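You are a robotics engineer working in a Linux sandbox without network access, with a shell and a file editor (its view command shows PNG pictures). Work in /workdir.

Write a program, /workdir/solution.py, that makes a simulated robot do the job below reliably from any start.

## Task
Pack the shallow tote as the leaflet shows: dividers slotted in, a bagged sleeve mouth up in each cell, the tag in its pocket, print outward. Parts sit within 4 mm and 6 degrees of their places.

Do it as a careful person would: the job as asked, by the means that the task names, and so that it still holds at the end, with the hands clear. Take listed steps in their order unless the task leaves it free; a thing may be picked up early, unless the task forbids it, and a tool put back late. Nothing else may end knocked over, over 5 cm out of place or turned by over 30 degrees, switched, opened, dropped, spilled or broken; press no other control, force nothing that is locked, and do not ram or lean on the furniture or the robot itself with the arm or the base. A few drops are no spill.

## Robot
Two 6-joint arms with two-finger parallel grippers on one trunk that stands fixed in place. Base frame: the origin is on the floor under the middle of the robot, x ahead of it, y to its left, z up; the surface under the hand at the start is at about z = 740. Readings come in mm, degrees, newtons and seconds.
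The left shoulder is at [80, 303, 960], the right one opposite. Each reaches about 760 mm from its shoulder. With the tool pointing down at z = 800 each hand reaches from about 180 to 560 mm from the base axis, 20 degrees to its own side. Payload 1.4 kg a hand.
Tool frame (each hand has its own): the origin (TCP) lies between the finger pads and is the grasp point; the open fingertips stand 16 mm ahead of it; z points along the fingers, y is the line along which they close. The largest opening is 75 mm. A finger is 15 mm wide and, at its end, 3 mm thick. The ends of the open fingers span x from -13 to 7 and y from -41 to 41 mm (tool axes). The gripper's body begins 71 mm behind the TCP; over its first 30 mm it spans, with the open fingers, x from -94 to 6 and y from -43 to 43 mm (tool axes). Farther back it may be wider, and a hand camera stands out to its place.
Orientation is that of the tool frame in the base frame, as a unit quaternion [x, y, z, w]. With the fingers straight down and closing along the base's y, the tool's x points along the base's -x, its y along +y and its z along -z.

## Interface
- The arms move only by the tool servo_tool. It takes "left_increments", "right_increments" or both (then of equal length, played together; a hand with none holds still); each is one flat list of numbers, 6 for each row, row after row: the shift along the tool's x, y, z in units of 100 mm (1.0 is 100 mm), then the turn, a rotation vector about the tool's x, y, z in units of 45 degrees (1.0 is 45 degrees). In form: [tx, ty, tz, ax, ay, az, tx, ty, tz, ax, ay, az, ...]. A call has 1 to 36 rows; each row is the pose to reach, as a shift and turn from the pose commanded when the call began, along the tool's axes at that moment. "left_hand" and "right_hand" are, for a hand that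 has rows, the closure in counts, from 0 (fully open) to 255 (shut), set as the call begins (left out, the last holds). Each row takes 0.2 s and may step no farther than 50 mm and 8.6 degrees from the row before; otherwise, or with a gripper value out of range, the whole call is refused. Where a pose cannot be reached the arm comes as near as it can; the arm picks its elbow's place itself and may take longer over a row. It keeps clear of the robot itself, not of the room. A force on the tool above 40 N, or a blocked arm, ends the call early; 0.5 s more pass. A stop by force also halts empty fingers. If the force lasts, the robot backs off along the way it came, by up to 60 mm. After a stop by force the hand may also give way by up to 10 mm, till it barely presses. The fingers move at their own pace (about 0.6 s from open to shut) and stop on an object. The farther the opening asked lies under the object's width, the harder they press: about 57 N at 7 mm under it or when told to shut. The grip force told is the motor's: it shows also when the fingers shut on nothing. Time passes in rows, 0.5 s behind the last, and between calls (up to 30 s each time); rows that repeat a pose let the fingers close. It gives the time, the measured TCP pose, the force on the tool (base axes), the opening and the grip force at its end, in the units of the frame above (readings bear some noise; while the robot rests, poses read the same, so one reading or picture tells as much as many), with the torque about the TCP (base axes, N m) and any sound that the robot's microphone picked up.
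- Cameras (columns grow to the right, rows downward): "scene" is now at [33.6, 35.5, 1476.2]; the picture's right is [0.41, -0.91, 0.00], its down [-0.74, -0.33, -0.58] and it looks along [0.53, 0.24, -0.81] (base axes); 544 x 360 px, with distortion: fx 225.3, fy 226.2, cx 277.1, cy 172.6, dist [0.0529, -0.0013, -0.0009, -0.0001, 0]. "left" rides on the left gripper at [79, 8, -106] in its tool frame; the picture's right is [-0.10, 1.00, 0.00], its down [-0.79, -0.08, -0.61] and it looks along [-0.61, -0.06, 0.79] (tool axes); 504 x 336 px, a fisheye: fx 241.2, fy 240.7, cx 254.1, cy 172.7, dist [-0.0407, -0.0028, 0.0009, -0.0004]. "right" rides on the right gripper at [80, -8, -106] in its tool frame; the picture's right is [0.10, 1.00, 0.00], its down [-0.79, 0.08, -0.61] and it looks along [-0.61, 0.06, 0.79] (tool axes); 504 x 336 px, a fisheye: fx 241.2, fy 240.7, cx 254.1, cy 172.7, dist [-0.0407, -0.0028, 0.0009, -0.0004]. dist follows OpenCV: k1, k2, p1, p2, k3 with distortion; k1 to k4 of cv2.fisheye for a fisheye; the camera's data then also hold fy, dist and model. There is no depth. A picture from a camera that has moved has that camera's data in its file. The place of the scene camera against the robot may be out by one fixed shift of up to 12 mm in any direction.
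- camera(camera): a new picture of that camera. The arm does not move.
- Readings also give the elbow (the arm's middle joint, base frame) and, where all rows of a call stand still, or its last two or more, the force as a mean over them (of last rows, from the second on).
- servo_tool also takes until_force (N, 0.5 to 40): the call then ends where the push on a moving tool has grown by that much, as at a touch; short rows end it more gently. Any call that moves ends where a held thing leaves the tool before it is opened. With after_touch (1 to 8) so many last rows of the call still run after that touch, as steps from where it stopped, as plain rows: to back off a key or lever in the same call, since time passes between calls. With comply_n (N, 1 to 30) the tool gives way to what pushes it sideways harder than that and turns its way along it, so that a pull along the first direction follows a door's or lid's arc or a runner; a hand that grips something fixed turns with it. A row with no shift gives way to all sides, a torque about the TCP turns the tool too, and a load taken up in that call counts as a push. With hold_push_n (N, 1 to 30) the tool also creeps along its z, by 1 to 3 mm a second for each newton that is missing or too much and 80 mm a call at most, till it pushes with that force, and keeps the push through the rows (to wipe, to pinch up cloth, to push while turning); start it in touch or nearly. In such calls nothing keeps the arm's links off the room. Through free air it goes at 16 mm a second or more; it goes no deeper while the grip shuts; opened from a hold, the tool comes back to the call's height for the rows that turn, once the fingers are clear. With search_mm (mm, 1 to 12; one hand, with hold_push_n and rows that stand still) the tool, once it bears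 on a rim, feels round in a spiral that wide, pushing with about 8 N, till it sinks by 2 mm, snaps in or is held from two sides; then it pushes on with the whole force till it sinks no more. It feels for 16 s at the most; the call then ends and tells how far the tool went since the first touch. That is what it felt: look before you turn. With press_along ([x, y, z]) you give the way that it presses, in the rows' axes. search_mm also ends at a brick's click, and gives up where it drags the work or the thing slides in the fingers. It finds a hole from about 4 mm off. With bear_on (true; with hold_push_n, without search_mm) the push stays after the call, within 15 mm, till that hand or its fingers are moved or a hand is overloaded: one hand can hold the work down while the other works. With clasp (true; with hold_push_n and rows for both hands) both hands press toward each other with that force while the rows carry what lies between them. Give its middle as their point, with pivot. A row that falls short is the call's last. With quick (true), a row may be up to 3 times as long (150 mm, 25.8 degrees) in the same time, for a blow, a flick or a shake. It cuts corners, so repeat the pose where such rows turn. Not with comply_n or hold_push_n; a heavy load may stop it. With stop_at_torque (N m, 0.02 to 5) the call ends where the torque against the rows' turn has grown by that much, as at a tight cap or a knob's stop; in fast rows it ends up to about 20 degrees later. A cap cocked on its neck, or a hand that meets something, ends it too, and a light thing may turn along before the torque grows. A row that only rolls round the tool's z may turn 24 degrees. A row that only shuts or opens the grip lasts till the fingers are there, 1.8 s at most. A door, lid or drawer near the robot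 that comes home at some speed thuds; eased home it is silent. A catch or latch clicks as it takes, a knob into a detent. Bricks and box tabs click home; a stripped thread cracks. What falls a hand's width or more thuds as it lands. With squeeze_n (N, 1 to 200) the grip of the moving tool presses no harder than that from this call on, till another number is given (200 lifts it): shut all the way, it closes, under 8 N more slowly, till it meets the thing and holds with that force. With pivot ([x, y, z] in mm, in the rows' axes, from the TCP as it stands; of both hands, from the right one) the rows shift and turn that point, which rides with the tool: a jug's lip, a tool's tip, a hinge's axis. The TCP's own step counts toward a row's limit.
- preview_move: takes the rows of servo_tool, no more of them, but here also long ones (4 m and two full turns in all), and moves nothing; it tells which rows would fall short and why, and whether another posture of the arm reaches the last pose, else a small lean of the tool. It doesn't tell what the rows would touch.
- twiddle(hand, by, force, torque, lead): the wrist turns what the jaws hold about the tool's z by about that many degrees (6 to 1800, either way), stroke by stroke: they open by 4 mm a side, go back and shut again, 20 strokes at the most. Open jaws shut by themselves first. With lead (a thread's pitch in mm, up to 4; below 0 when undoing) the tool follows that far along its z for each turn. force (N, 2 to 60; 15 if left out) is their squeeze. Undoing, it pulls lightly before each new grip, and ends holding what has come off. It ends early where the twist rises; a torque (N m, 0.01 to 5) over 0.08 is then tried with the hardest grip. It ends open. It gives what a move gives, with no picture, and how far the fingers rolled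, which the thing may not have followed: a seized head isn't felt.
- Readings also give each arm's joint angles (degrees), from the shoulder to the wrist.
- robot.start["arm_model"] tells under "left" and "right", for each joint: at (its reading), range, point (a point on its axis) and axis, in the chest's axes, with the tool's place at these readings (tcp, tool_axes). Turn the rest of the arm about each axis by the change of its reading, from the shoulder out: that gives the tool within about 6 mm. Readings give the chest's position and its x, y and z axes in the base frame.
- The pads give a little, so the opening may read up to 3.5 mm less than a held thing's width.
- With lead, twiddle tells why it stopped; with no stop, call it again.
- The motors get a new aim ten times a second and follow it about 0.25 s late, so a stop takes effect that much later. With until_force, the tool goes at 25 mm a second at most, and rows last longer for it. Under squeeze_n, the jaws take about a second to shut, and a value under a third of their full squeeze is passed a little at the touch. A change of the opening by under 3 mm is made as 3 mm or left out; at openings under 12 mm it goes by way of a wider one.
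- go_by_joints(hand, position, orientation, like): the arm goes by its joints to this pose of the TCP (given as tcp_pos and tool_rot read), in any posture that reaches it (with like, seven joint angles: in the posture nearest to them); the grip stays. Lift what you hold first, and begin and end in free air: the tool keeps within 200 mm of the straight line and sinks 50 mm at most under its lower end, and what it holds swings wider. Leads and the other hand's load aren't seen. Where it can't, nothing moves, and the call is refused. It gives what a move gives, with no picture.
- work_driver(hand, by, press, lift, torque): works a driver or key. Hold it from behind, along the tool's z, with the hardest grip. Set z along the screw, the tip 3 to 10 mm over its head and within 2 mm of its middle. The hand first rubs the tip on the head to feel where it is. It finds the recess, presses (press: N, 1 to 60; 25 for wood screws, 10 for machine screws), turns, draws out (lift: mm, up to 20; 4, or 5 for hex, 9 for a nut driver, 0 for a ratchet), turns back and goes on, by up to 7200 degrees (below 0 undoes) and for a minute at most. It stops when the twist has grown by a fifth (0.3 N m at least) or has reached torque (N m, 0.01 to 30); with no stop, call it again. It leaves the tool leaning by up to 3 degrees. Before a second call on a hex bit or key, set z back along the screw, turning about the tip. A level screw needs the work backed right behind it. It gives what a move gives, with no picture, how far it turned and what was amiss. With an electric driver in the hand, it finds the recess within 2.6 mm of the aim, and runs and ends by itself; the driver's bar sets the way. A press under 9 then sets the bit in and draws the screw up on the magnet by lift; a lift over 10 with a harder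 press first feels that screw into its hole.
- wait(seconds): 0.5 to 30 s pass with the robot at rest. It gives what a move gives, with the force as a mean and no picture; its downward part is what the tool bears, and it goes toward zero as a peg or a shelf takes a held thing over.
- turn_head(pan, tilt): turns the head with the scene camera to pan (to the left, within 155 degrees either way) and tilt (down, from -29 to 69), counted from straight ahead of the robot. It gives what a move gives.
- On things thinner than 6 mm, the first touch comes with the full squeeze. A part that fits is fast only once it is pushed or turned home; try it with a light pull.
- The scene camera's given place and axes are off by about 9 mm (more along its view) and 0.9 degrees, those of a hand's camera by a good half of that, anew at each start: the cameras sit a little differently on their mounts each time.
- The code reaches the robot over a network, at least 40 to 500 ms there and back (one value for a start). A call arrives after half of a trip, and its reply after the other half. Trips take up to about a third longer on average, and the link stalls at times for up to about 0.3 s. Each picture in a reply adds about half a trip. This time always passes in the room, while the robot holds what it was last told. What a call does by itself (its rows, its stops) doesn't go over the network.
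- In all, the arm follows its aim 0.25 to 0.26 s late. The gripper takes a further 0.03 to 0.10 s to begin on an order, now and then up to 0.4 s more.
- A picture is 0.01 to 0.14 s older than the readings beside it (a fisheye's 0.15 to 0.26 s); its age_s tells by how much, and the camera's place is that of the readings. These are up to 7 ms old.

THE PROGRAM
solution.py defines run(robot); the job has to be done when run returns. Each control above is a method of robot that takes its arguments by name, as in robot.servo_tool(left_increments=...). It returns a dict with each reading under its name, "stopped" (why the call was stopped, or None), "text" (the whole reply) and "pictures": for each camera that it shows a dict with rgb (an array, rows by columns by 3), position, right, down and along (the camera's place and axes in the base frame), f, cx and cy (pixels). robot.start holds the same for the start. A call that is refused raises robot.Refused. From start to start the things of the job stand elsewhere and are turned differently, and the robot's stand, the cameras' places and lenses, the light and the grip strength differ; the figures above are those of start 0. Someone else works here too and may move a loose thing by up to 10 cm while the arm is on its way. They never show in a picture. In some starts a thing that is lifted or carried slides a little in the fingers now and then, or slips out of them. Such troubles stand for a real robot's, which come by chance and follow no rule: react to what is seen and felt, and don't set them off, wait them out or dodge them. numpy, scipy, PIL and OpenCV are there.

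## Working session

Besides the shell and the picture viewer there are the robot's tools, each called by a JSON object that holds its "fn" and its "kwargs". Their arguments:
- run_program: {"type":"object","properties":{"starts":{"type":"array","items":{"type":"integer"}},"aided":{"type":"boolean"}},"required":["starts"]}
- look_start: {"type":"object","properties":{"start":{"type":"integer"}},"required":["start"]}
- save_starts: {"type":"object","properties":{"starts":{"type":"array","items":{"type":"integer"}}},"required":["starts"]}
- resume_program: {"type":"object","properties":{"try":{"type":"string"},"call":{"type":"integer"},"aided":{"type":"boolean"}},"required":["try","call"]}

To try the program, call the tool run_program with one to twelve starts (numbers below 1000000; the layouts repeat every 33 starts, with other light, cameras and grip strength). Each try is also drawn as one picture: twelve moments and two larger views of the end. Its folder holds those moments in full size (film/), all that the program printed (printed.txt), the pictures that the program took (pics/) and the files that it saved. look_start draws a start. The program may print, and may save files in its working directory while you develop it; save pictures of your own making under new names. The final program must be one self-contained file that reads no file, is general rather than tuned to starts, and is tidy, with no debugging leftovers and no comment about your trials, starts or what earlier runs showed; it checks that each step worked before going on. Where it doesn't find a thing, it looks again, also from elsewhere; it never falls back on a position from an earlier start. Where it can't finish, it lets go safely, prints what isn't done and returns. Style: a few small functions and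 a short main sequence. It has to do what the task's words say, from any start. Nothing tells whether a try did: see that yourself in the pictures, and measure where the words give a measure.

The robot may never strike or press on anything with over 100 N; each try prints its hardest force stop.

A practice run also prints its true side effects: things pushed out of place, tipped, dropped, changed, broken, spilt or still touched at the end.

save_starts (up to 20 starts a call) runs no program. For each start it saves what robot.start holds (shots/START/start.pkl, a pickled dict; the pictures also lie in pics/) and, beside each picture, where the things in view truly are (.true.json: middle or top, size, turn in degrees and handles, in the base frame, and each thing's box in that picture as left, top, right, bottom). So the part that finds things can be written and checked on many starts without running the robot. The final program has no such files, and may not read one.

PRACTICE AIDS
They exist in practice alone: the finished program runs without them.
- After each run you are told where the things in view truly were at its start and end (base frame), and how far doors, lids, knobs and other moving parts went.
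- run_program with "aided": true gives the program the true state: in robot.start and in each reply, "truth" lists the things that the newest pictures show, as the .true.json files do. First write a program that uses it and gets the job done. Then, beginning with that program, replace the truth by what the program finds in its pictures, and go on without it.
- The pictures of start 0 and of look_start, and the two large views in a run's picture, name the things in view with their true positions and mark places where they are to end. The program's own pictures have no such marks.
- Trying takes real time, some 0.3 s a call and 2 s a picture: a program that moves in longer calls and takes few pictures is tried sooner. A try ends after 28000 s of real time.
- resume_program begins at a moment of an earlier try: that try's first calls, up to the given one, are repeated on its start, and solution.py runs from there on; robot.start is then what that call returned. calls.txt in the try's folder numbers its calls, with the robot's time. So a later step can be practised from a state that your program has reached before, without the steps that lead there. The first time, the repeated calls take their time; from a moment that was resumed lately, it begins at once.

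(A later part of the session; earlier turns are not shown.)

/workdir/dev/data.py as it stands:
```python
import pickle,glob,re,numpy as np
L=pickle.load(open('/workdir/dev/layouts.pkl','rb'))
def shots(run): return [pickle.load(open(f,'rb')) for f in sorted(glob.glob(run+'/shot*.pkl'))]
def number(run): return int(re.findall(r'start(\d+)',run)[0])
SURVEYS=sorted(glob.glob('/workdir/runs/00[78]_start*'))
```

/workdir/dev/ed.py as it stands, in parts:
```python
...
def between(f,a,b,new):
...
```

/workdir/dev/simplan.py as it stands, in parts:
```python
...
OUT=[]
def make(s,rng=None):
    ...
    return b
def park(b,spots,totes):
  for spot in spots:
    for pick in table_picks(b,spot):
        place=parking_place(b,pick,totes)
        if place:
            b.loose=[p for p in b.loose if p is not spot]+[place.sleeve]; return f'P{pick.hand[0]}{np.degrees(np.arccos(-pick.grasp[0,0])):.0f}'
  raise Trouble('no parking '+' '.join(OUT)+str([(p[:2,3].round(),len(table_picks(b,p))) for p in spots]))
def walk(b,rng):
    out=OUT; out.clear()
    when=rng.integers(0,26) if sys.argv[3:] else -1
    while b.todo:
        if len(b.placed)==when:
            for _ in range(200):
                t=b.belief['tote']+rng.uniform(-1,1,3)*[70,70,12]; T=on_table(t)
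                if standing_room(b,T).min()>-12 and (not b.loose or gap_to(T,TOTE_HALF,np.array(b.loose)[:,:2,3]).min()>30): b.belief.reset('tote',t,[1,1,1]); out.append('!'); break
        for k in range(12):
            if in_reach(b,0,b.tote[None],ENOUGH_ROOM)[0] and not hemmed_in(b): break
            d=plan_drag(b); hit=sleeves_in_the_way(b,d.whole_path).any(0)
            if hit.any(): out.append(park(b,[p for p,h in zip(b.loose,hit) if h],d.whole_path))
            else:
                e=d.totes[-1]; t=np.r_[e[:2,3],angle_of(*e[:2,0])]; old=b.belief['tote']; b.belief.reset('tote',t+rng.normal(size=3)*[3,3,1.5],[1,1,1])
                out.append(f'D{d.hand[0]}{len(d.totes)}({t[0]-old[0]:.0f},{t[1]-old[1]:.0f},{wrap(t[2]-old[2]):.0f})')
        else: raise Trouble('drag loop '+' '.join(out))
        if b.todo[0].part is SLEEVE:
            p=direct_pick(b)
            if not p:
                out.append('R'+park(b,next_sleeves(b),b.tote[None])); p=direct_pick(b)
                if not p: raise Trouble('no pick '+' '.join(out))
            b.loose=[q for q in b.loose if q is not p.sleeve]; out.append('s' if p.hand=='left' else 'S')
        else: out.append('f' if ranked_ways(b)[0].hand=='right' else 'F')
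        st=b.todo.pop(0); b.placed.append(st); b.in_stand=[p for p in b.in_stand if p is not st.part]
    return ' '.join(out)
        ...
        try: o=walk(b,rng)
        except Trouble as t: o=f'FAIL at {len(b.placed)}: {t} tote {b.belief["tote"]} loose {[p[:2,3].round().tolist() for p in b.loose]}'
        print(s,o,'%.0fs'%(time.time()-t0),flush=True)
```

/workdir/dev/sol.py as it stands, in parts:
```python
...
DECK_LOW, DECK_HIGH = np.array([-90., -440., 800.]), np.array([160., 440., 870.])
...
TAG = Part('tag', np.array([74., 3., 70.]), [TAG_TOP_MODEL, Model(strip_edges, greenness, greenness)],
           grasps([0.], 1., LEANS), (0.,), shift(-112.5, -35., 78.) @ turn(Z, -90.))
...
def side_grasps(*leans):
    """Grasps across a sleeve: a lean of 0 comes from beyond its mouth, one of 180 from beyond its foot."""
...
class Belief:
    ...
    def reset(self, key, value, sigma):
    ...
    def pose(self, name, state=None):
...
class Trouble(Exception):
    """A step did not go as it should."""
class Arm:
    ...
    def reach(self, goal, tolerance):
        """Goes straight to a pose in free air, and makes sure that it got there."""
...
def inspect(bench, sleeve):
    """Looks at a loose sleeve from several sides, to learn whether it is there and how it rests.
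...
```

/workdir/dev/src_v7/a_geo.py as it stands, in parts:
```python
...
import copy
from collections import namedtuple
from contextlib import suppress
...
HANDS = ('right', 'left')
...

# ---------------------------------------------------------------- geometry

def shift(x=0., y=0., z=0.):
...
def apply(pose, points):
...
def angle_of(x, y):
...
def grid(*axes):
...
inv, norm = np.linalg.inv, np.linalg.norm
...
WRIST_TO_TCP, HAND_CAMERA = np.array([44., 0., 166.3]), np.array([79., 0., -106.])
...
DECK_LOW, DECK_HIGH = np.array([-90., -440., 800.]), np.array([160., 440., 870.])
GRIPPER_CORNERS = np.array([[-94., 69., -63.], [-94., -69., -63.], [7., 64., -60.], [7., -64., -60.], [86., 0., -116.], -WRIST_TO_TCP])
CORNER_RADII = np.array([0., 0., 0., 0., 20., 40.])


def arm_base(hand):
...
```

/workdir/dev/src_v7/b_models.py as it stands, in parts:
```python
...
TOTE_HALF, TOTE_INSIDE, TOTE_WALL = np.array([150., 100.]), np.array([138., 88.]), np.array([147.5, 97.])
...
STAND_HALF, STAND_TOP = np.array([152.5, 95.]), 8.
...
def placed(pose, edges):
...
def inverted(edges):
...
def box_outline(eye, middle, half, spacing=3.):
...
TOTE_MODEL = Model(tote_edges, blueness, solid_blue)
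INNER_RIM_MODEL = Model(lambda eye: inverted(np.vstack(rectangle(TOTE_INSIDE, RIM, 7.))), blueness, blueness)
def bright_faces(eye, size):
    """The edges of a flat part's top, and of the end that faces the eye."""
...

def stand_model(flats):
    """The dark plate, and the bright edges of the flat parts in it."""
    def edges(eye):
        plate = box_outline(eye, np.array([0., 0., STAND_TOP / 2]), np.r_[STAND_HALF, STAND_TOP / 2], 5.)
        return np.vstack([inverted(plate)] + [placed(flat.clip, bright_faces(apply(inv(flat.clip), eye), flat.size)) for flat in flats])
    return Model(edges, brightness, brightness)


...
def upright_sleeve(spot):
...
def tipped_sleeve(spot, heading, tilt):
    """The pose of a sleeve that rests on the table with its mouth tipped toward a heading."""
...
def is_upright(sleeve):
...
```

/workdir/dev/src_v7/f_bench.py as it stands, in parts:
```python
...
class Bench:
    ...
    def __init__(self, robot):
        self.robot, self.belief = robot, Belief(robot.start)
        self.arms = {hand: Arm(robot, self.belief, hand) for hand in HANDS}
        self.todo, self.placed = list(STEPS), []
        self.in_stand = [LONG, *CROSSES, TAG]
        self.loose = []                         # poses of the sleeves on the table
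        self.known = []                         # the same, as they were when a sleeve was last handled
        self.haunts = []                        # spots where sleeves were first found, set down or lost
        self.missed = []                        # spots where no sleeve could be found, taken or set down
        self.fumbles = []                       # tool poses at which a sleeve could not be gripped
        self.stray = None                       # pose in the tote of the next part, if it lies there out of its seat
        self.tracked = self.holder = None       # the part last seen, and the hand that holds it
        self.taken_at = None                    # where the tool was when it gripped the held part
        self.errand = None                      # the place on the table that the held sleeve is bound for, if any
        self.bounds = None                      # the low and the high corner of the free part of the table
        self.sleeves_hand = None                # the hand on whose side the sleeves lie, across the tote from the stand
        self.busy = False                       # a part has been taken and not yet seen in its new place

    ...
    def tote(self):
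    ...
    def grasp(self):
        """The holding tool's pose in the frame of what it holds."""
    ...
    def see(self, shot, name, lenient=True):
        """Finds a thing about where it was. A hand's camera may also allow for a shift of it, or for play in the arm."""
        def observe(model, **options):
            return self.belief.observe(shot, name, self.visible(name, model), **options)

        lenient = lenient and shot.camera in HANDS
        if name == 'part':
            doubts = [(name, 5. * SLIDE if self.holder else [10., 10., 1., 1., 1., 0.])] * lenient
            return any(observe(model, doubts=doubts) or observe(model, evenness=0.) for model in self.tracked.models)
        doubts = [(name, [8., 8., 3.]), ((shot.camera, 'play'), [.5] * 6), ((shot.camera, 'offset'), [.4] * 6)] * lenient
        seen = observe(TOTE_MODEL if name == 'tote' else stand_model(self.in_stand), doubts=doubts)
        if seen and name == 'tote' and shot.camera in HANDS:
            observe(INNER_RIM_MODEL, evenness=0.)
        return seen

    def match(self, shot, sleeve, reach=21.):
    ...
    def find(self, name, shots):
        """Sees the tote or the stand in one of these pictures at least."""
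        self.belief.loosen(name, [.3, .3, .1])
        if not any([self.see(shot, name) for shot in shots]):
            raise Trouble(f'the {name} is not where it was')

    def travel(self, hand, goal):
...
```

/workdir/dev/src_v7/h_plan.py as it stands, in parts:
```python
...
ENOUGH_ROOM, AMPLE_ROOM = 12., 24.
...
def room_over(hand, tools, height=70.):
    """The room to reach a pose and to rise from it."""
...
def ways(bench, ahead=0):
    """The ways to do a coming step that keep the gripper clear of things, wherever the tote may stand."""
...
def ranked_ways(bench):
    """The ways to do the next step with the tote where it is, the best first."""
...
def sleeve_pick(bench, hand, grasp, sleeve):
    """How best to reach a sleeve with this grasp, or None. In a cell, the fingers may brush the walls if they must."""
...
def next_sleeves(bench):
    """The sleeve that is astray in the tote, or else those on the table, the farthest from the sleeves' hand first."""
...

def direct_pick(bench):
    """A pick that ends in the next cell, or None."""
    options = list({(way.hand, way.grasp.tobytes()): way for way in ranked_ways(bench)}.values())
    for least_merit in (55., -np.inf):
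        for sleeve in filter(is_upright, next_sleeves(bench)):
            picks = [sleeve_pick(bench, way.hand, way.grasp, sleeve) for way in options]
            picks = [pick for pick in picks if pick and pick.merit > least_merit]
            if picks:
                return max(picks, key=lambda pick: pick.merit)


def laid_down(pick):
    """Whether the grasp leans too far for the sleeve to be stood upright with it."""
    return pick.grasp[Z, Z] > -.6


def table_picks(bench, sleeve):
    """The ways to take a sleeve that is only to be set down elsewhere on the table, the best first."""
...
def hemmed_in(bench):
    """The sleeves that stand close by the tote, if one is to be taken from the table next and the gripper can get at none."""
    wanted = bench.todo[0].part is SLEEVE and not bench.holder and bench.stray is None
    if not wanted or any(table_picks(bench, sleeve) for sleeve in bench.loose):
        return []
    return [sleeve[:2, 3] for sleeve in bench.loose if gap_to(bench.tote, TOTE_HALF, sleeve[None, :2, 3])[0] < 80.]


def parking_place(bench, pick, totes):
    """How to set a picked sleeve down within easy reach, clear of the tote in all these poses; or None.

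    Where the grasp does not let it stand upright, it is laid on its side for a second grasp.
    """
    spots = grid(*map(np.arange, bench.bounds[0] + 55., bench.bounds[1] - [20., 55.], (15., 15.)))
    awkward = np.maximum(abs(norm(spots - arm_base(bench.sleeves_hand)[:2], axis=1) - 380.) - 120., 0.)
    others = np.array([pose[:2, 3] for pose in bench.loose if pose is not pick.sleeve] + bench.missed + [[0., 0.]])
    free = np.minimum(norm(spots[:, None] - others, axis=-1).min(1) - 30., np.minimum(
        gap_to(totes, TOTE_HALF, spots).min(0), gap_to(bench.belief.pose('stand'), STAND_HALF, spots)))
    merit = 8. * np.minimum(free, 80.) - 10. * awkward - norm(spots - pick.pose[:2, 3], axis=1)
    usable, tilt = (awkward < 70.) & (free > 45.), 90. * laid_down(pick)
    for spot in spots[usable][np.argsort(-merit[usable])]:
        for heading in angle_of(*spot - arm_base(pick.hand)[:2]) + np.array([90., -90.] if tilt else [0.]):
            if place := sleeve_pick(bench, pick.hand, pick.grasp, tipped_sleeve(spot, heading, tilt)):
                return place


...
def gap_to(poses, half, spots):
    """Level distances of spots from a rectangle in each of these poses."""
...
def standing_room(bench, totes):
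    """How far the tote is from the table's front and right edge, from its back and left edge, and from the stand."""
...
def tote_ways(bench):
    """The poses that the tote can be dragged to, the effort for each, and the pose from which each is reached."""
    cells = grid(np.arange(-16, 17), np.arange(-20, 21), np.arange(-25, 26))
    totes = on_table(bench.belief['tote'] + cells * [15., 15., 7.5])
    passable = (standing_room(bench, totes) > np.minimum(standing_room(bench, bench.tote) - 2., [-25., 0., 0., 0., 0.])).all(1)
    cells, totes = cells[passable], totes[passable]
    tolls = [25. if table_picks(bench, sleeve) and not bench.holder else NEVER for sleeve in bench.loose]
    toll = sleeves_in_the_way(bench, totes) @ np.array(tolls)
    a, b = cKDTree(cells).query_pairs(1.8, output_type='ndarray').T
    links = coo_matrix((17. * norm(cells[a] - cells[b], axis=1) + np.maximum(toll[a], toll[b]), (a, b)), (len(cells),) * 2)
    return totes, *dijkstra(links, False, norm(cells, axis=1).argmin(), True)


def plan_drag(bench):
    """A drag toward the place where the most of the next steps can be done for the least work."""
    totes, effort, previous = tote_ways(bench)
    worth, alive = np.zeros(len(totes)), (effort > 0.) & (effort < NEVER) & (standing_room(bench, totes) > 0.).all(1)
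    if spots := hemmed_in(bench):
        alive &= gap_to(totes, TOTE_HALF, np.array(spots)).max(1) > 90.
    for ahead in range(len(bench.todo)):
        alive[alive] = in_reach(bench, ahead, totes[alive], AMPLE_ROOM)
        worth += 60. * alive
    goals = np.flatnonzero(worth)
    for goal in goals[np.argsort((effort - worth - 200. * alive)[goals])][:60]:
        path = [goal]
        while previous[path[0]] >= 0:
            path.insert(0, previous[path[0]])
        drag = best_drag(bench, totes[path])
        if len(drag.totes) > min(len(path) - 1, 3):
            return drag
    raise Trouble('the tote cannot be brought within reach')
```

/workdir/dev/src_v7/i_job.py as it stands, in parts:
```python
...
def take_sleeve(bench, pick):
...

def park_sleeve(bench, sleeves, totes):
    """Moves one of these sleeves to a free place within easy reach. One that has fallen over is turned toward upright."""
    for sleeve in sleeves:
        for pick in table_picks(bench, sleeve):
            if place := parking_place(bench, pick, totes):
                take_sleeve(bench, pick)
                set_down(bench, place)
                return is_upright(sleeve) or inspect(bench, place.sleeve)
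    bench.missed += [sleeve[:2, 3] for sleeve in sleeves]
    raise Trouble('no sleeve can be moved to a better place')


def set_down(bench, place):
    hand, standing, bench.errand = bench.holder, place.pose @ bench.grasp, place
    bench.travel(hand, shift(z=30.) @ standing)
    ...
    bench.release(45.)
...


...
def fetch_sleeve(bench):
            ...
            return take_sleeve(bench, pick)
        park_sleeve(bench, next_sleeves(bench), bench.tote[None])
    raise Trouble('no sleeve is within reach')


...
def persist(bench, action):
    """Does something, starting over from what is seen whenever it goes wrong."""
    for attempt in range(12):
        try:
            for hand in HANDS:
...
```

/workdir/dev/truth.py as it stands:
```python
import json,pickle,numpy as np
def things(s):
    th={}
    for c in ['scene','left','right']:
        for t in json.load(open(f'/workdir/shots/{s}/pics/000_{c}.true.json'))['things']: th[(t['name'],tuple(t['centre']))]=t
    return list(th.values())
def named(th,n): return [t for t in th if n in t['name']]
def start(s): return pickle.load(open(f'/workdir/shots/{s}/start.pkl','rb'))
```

View /tmp/a.png

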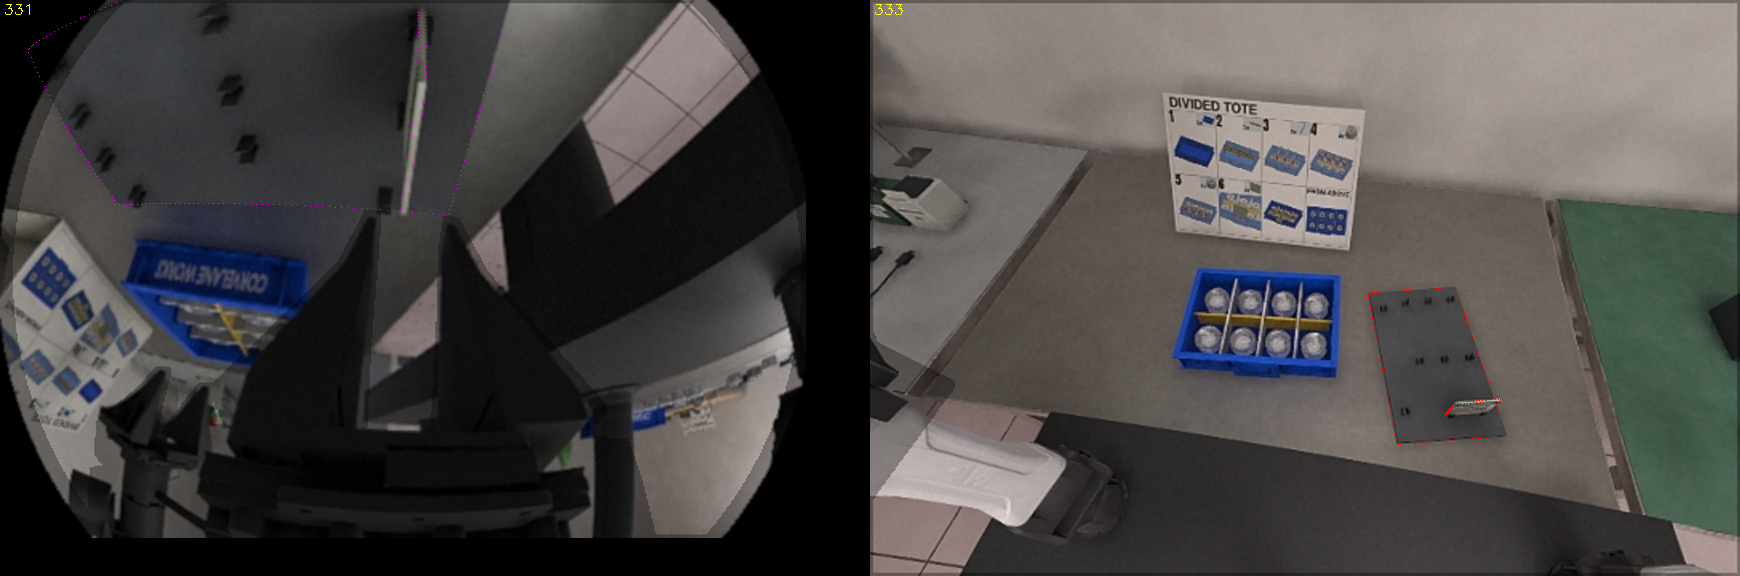

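```bash
cd /workdir; python - <<'E'
import sys; sys.path.insert(0,'dev'); from ed import *
sub('a_geo.py',
"""GRIPPER_CORNERS = np.array([[-94., 69., -63.], [-94., -69., -63.], [7., 64., -60.], [7., -64., -60.], [86., 0., -116.], -WRIST_TO_TCP])
CORNER_RADII = np.array([0., 0., 0., 0., 20., 40.])
""",
"""FINGER_CORNERS = np.array([[-94., 69., -63.], [7., 64., -60.], [0., 45., 16.]])
GRIPPER_CORNERS = np.vstack([FINGER_CORNERS, FINGER_CORNERS * [1., -1., 1.], [86., 0., -116.], -WRIST_TO_TCP])
CORNER_RADII = np.r_[np.zeros(6), 20., 40.]
""")
sub('b_models.py',
'''def stand_model(flats):
    """The dark plate, and the bright edges of the flat parts in it."""
    def edges(eye):
        plate = box_outline(eye, np.array([0., 0., STAND_TOP / 2]), np.r_[STAND_HALF, STAND_TOP / 2], 5.)
        return np.vstack([inverted(plate)] + [placed(flat.clip, bright_faces(apply(inv(flat.clip), eye), flat.size)) for flat in flats])
''',
'''def stand_model(flats, with_plate=True):
    """The dark plate, and the bright edges of the flat parts in it."""
    def edges(eye):
        plate = inverted(box_outline(eye, np.array([0., 0., STAND_TOP / 2]), np.r_[STAND_HALF, STAND_TOP / 2], 5.))
        faces = [placed(flat.clip, bright_faces(apply(inv(flat.clip), eye), flat.size)) for flat in flats]
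        return np.vstack([plate] * with_plate + faces)
''')
sub('f_bench.py',
'''        """Finds a thing about where it was. A hand's camera may also allow for a shift of it, or for play in the arm."""
''',
'''        """Finds a thing about where it was. A hand's camera may also allow for a shift of it, or for play in the arm.

        Once the head's camera has twice found the table unchanged, the upper edges of the tote or the stand are enough.
        """
''',
'''        seen = observe(TOTE_MODEL if name == 'tote' else stand_model(self.in_stand), doubts=doubts)
        if seen and name == 'tote' and shot.camera in HANDS:
            observe(INNER_RIM_MODEL, evenness=0.)
        return seen
''',
'''        whole, top = (TOTE_MODEL, INNER_RIM_MODEL) if name == 'tote' else (stand_model(self.in_stand), stand_model(self.in_stand, False))
        seen = observe(whole, doubts=doubts)
        if shot.camera in HANDS and (name == 'tote' if seen else lenient and self.unseen[name] > 1):
            return observe(top, evenness=0.) or seen
        return seen
''',
'''        if not any([self.see(shot, name) for shot in shots]):
            raise''',
'''        if not any([self.see(shot, name) for shot in shots]):
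            self.unseen[name] += 1
            raise''',
'''        self.stray = None  ''',
'''        self.unseen = Counter()                 # how often in this step the tote and the stand were not made out
        self.stray = None  ''')
sub('a_geo.py','from collections import namedtuple','from collections import Counter, namedtuple')
sub('i_job.py',
'''    """Does something, starting over from what is seen whenever it goes wrong."""
''','''    """Does something, starting over from what is seen whenever it goes wrong."""
    bench.unseen.clear()
''')
sub('f_bench.py','Once the head\'s camera has twice found the table unchanged, the upper edges of the tote or the stand are enough.',
 'Where it has twice failed to make out what the head\'s camera then found, the thing\'s upper edges are enough.')

between('h_plan.py','def direct_pick(bench):','def laid_down',
'''def cell_ways(bench):
    """One way into the next cell for each hand and grasp that has any."""
    return list({(way.hand, way.grasp.tobytes()): way for way in ranked_ways(bench)}.values())


def direct_pick(bench):
    """A pick that ends in the next cell, or None."""
    options = cell_ways(bench)
    for least_merit in (55., -np.inf):
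        for sleeve in filter(is_upright, next_sleeves(bench)):
            picks = [sleeve_pick(bench, way.hand, way.grasp, sleeve) for way in options]
            picks = [pick for pick in picks if pick and pick.merit > least_merit]
            if picks:
                return max(picks, key=lambda pick: pick.merit)


''')
between('h_plan.py','def parking_place(','# ------',
'''def within_grasp(way, spots):
    """Whether an upright sleeve at each of these spots is within easy reach for a way's hand and grasp."""
    headings = angle_of(*(spots - arm_base(way.hand)[:2]).T)
    return room_over(way.hand, tipped_sleeve(spots.T, headings, 0.) @ way.grasp, 60.) > AMPLE_ROOM


def parking_place(bench, pick, totes, onward=()):
    """How to set a picked sleeve down clear of the tote in all these poses, within reach for one of the onward ways; or None.

    Where the grasp does not let it stand upright, it is laid on its side for a second grasp.
    """
    spots = grid(*map(np.arange, bench.bounds[0] + 55., bench.bounds[1] - [20., 55.], (15., 15.)))
    awkward = np.maximum(abs(norm(spots - arm_base(bench.sleeves_hand)[:2], axis=1) - 380.) - 120., 0.)
    others = np.array([pose[:2, 3] for pose in bench.loose if pose is not pick.sleeve] + bench.missed + [[0., 0.]])
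    free = np.minimum(norm(spots[:, None] - others, axis=-1).min(1) - 30., np.minimum(
        gap_to(totes, TOTE_HALF, spots).min(0), gap_to(bench.belief.pose('stand'), STAND_HALF, spots)))
    way_there, tilt = norm(spots - pick.pose[:2, 3], axis=1), 90. * laid_down(pick)
    merit = 8. * np.minimum(free, 80.) - 10. * awkward - way_there
    usable = np.any([within_grasp(way, spots) for way in onward], 0) if onward else awkward < 70.
    usable &= (free > 45.) & (way_there > 40. * is_upright(pick.sleeve))
    for spot in spots[usable][np.argsort(-merit[usable])]:
        for heading in angle_of(*spot - arm_base(pick.hand)[:2]) + np.array([90., -90.] if tilt else [0.]):
            if place := sleeve_pick(bench, pick.hand, pick.grasp, tipped_sleeve(spot, heading, tilt)):
                return place


def plan_parking(bench, sleeves, totes, onward=()):
    """A pick of one of these sleeves and a place for it: if it can be, one that suits the onward ways."""
    for sleeve in sleeves:
        picks = table_picks(bench, sleeve)
        for ways_on in (onward, ()) if onward and is_upright(sleeve) else [()]:
            for pick in picks:
                if place := parking_place(bench, pick, totes, ways_on):
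                    return pick, place
    bench.missed += [sleeve[:2, 3] for sleeve in sleeves]
    raise Trouble('no sleeve can be moved to a better place')


''')
between('i_job.py','def park_sleeve(','def set_down(',
'''def park_sleeve(bench, sleeves, totes, onward=()):
    """Moves one of these sleeves to a free place within easy reach. One that has fallen over is turned toward upright."""
    pick, place = plan_parking(bench, sleeves, totes, onward)
    take_sleeve(bench, pick)
    set_down(bench, place)
    if not is_upright(pick.sleeve):
        inspect(bench, place.sleeve)


''')
sub('i_job.py','park_sleeve(bench, next_sleeves(bench), bench.tote[None])','park_sleeve(bench, next_sleeves(bench), bench.tote[None], cell_ways(bench))')
between('/workdir/dev/simplan.py','def park(','def walk(',
'''def park(b,spots,totes,onward=()):
    pick,place=plan_parking(b,spots,totes,onward)
    b.loose=[p for p in b.loose if p is not pick.sleeve]+[shift(*np.random.default_rng(len(OUT)).normal(size=2)*4)@place.sleeve]; return f'P{pick.hand[0]}{np.degrees(np.arccos(-pick.grasp[0,0])):.0f}'
''')
sub('/workdir/dev/simplan.py',
'''            p=direct_pick(b)
            if not p:
                out.append('R'+park(b,next_sleeves(b),b.tote[None])); p=direct_pick(b)
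                if not p: raise Trouble('no pick '+' '.join(out))
''','''            if sys.argv[3:] and rng.random()<.2:
                for _ in range(100):
                    i=rng.integers(len(b.loose)); q=b.loose[i][:2,3]+rng.uniform(-100,100,2)*.8
                    if q[0]>b.bounds[0][0]+30 and q[0]<b.bounds[1][0]+40 and norm(q-arm_base('left')[:2])<670 and gap_to(b.tote,TOTE_HALF,q[None])[0]>30 and gap_to(b.belief.pose('stand'),STAND_HALF,q[None])[0]>30 and all(norm(q-o[:2,3])>55 for j,o in enumerate(b.loose) if j!=i): b.loose[i]=upright_sleeve(q); out.append('~'); break
                if hemmed_in(b): continue
            for k in range(4):
                if p:=direct_pick(b): break
                out.append('R'+park(b,next_sleeves(b),b.tote[None],cell_ways(b)))
            else: raise Trouble('no pick '+' '.join(out))
''',"except Trouble as t: o=f'FAIL at {len(b.placed)}: {t} tote","except Trouble as t: o=f'FAIL at {len(b.placed)}: {t} {' '.join(OUT)} bounds {b.bounds.tolist()} tote")
E
python dev/build.py -; python dev/simplan.py 0 16 > /tmp/sp_b0.txt & (python dev/simplan.py 16 33 > /tmp/sp_b1.txt); wait; diff <(cat /tmp/sp_a?.txt | sed 's/ [0-9]*s$//') <(cat /tmp/sp_b?.txt| sed 's/ [0-9]*s$//')
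```

```text
7c7
< 6 F f f Pl17 Dr3(-15,-30,8) f s S s s s s s RPl17 s Dl9(-75,0,-60) f
---
> 6 F f f Pl17 Dr3(-15,-30,8) f S s s s s s s RPl17 s Dl9(-75,0,-60) f
29c29
< 28 f f f Pl0 Dr8(-105,0,-15) f s s s s s s s s f
---
> 28 f f f Pl0 Pl0 Dr8(-105,0,-15) f s s s s s s s s f
```

```bash
cd /workdir; (for s in 1 2 3 4; do python dev/simplan.py 0 33 $s; done > /tmp/sp_c0.txt) & (for s in 5 6 7 8; do python dev/simplan.py 0 33 $s; done > /tmp/sp_c1.txt); wait; cat /tmp/sp_c?.txt | wc -l; grep FAIL /tmp/sp_c?.txt | cut -c1-420; echo; grep -E "RP[a-z0-9]+ RP" /tmp/sp_c?.txt | cut -c1-200; cat /tmp/sp_c?.txt | awk '{print $NF+0}' | sort -n | tail -3
```

```text
264
/tmp/sp_c0.txt:14 FAIL at 12: the tote cannot be brought within reach f ! f f Pl0 Pl9 Dr6(-75,0,0) f s s ~ s s Pl0 Dr5(-15,60,0) s ~ s ~ s RPl35 s bounds [[330.0, -575.1706264114462], [671.0, 544.8293735885538]] tote [439.  52.  86.] loose [] 4s
/tmp/sp_c1.txt:6 FAIL at 11: no sleeve can be moved to a better place f f f f s s s s ~ S s s ~ bounds [[140.0, -417.4648735438668], [531.229619886562, 702.5351264561332]] tote [415.  80.  95.] loose [[213.0, 179.0]] 1s

5
5
6
```

```bash
cd /workdir; cat > /tmp/m.py <<'E'
import sys; sys.path.insert(0,'dev'); sys.argv=sys.argv[:1]
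from simplan import *
b=make(6); b.loose=[]; b.belief.reset('tote',[600,0,0],[1,1,1]); b.belief.reset('stand',[600,-400,0],[1,1,1])
extra=side_grasps(-30.)
for x in range(185,260,10):
    row=''
    for y in range(-60,560,15):
        s=upright_sleeve([x,y])
        row+='#' if table_picks(b,s) else '+' if any(sleeve_pick(b,h,g,s) for h in HANDS for g in extra) else '.'
    print(x,row)
E
python /tmp/m.py; python - <<'E'
import sys; sys.path.insert(0,'/workdir/dev')
from data import L
import numpy as np
print(sorted((tuple(np.round(p[:2]).astype(int).tolist()),s) for s in L for p in L[s]['sleeves'])[:14])
E
```

```text
185 ##########################################
195 ##########################################
205 ##########################################
215 ##########################################
225 ##########################################
235 ##########################################
245 ##########################################
255 ##########################################Traceback (most recent call last):
  File "<stdin>", line 4, in <module>
  File "<stdin>", line 4, in <genexpr>
TypeError: list indices must be integers or slices, not dict
```

```bash
cd /workdir; cat > /tmp/m.py <<'E'
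import sys; sys.path.insert(0,'dev'); sys.argv=sys.argv[:1]
from simplan import *
b=make(6); b.belief.reset('tote',[415,80,95],[1,1,1]); b.placed=b.todo[:11]; b.todo=b.todo[11:]; b.in_stand=[TAG]
b.loose=[upright_sleeve([213,179])]
print(gap_to(b.tote,TOTE_HALF,np.array([[213.,179]])),[(p.hand,np.degrees(np.arccos(-p.grasp[0,0]))) for p in table_picks(b,b.loose[0])])
extra=side_grasps(-30.)
for x in range(185,300,10):
    row=''
    for y in range(-60,560,15):
        s=upright_sleeve([x,y]); b.loose=[s]
        row+='#' if table_picks(b,s) else '+' if any(sleeve_pick(b,h,g,s) for h in HANDS for g in extra) else '.'
    print(x,row)
E
python /tmp/m.py; python - <<'E'
import sys; sys.path.insert(0,'/workdir/dev')
from data import L
import numpy as np
print(sorted((tuple(np.round(p[:2]).astype(int).tolist()),s) for s,l in enumerate(L) for p in l['sleeves'])[:14])
E
```

```text
[93.] []
185 ##########################################
195 ##########################################
205 ########...........#######################
215 ##########################################
225 ##########################################
235 ##########################################
245 ##########################################
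255 ##########################################
265 ##########################################
275 ##########################################
285 ################..########################
295 #############.############################
[((194, 497), 6), ((207, 248), 6), ((217, 242), 24), ((219, 592), 6), ((228, -65), 24), ((232, 15), 9), ((233, 202), 15), ((236, 400), 6), ((236, 405), 23), ((240, 307), 23), ((243, 388), 15), ((248, 60), 8), ((250, 561), 4), ((251, 120), 4)]
```

```bash
cd /workdir; python - <<'E'
import sys; sys.path.insert(0,'dev'); from ed import *
sub('h_plan.py',
"sleeve[None, :2, 3])[0] < 80.]","sleeve[None, :2, 3])[0] < 130.]",
"""        alive &= gap_to(totes, TOTE_HALF, np.array(spots)).max(1) > 90.
""","""        gaps, present = (gap_to(poses, TOTE_HALF, np.array(spots)) for poses in (totes, bench.tote))
        alive &= (gaps > np.maximum(present + 30., 90.)).any(1)
""",
"""    passable = (standing_room(bench, totes) > np.minimum(standing_room(bench, bench.tote) - 2., [-25., 0., 0., 0., 0.])).all(1)
""","""    overhang = min(45., bench.bounds[0, X] - DECK_HIGH[X] - 10.)
    passable = (standing_room(bench, totes) > np.minimum(standing_room(bench, bench.tote) - 2., [-overhang, 0., 0., 0., 0.])).all(1)
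""")
E
python dev/build.py -; (for s in 1 2 3 4 9 10 11; do python dev/simplan.py 0 33 $s; done > /tmp/sp_c0.txt) & (for s in 5 6 7 8 12 13; do python dev/simplan.py 0 33 $s; done > /tmp/sp_c1.txt;  python dev/simplan.py 0 33 > /tmp/sp_d.txt); wait; cat /tmp/sp_c?.txt | wc -l; grep FAIL /tmp/sp_c?.txt | cut -c1-420; echo; grep -E "RP[a-z0-9]+ RP" /tmp/sp_c?.txt | cut -c1-200;  diff <(cat /tmp/sp_b?.txt | sed 's/ [0-9]*s$//') <(cat /tmp/sp_d.txt| sed 's/ [0-9]*s$//')
```

```text
Still running in the background as job /tmp/bash_jobs.1000/4b09610e6f14 (pid 13400).
```

```bash
cat /tmp/bash_jobs.1000/4b09610e6f14/stdout /tmp/bash_jobs.1000/4b09610e6f14/stderr
```

```text
429
/tmp/sp_c0.txt:6 FAIL at 12: the tote cannot be brought within reach f f f f s s s s s S s RPl17 s bounds [[140.0, -417.4648735438668], [531.229619886562, 702.5351264561332]] tote [409.  78.  96.] loose [] 1s
/tmp/sp_c0.txt:6 FAIL at 12: the tote cannot be brought within reach F ! f f Pr25 Dr3(-15,-30,15) f s s s ~ s s s s s bounds [[140.0, -417.4648735438668], [531.229619886562, 702.5351264561332]] tote [391.  82.  90.] loose [] 3s
/tmp/sp_c0.txt:6 FAIL at 12: the tote cannot be brought within reach F f f Pr35 Dr2(-15,-15,8) f s s s s s s s ~ Dl3(30,0,-15) s bounds [[140.0, -417.4648735438668], [531.229619886562, 702.5351264561332]] tote [437.  94.  89.] loose [] 3s
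/tmp/sp_c1.txt:6 FAIL at 12: the tote cannot be brought within reach f f f Dr2(15,-15,8) f s s s s s S s RPl17 s bounds [[140.0, -417.4648735438668], [531.229619886562, 702.5351264561332]] tote [410.  95.  99.] loose [] 2s
/tmp/sp_c1.txt:6 FAIL at 12: the tote cannot be brought within reach ! f f f f s s ~ s s s s S RPl17 s bounds [[140.0, -417.4648735438668], [531.229619886562, 702.5351264561332]] tote [393.  70.  84.] loose [] 2s
/tmp/sp_c1.txt:6 FAIL at 12: the tote cannot be brought within reach F f f Pl0 Dr4(-45,0,15) f S s s s s s ~ s ~ Dl3(30,15,-15) ~ s bounds [[140.0, -417.4648735438668], [531.229619886562, 702.5351264561332]] tote [420. 126.  93.] loose [] 3s

7c7
< 6 F f f Pl17 Dr3(-15,-30,8) f S s s s s s s RPl17 s Dl9(-75,0,-60) f
---
> 6 FAIL at 12: the tote cannot be brought within reach F f f Pl17 Dr3(-15,-30,8) f S s s s s s s RPl17 s bounds [[140.0, -417.4648735438668], [531.229619886562, 702.5351264561332]] tote [409. 100.  98.] loose []
```

```bash
cd /workdir; python - <<'E'
import sys; sys.path.insert(0,'dev'); from ed import *
sub('h_plan.py',"min(45., bench.bounds[0, X] - DECK_HIGH[X] - 10.)","np.clip(bench.bounds[0, X] - DECK_HIGH[X], 25., 45.)")
E
python dev/build.py -; python dev/simplan.py 6 7; for s in 1 2 3 4 5 6 7 8 9 10 11 12 13; do python dev/simplan.py 6 7 $s; done | cut -c1-150; python dev/simplan.py 14 15 1;  python dev/simplan.py 14 15 2; python dev/build.py log.py
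```

```text
6 F f f Pl17 Dr3(-15,-30,8) f S s s s s s s RPl17 s Dl9(-75,0,-60) f 3s
6 f f f f s ~ s s ~ s ~ s S ~ S RPl17 s Dl8(-60,30,-52) f 2s
6 f f f f s s s s s S s RPl17 s Dl8(-90,30,-52) f 1s
6 f f f f s ! s s ~ s s ~ S ~ RPl17 s ~ s Dl9(-60,-30,-60) f 2s
6 F ! f f Pr25 Dr3(-15,-30,15) f s s s ~ s s s s s Dl8(-60,30,-52) f 3s
6 f f f Dr2(15,-15,8) f s s s s s S s RPl17 s Dl9(-75,15,-60) f 2s
6 ! f f f f s s ~ s s s s S RPl17 s Dl8(-45,30,-52) f 2s
6 F f f Pl0 Dr4(-45,0,15) f S s s s s s ~ s ~ Dl13(-30,-30,-90) ~ s f 3s
6 f f f f s s s s ~ S s s ~ Dl20(-15,285,8) RPl17 s Dl14(-60,-195,-90) f 2s
6 F f f Pr35 Dr2(-15,-15,8) f s s s s s s s ~ Dl3(30,0,-15) s Dl9(-105,15,-52) f 3s
6 F f f Pr17 Dr4(0,-45,15) f s s s s s ~ s ! s Dl5(0,-60,-15) RPl17 s Dl7(-90,15,-38) f 3s
6 F f f ! f s ~ s s s s s s RPl17 s Dl9(-75,0,-60) f 2s
6 f f f Dr3(0,-30,8) f s s s s s S s ! RPl17 s Dl10(-45,15,-68) f 2s
6 F f f Dr4(15,-45,0) f ~ s ! s s s s s s ~ Dl3(30,0,-15) ~ RPl17 s Dl8(-90,-15,-52) f 3s
14 Pl0 Pl9 Dr8(-105,0,-8) f f f f ~ s s s s Dr6(-15,75,8) s s RPl44 s ~ s Dr11(60,0,-75) f 5s
14 Pl0 Pl9 Dr7(-90,-30,-8) f f f f ! Pl0 Dr5(-45,60,8) ~ s s s s s s ~ s ~ s Dr12(60,0,-82) f 6s
```

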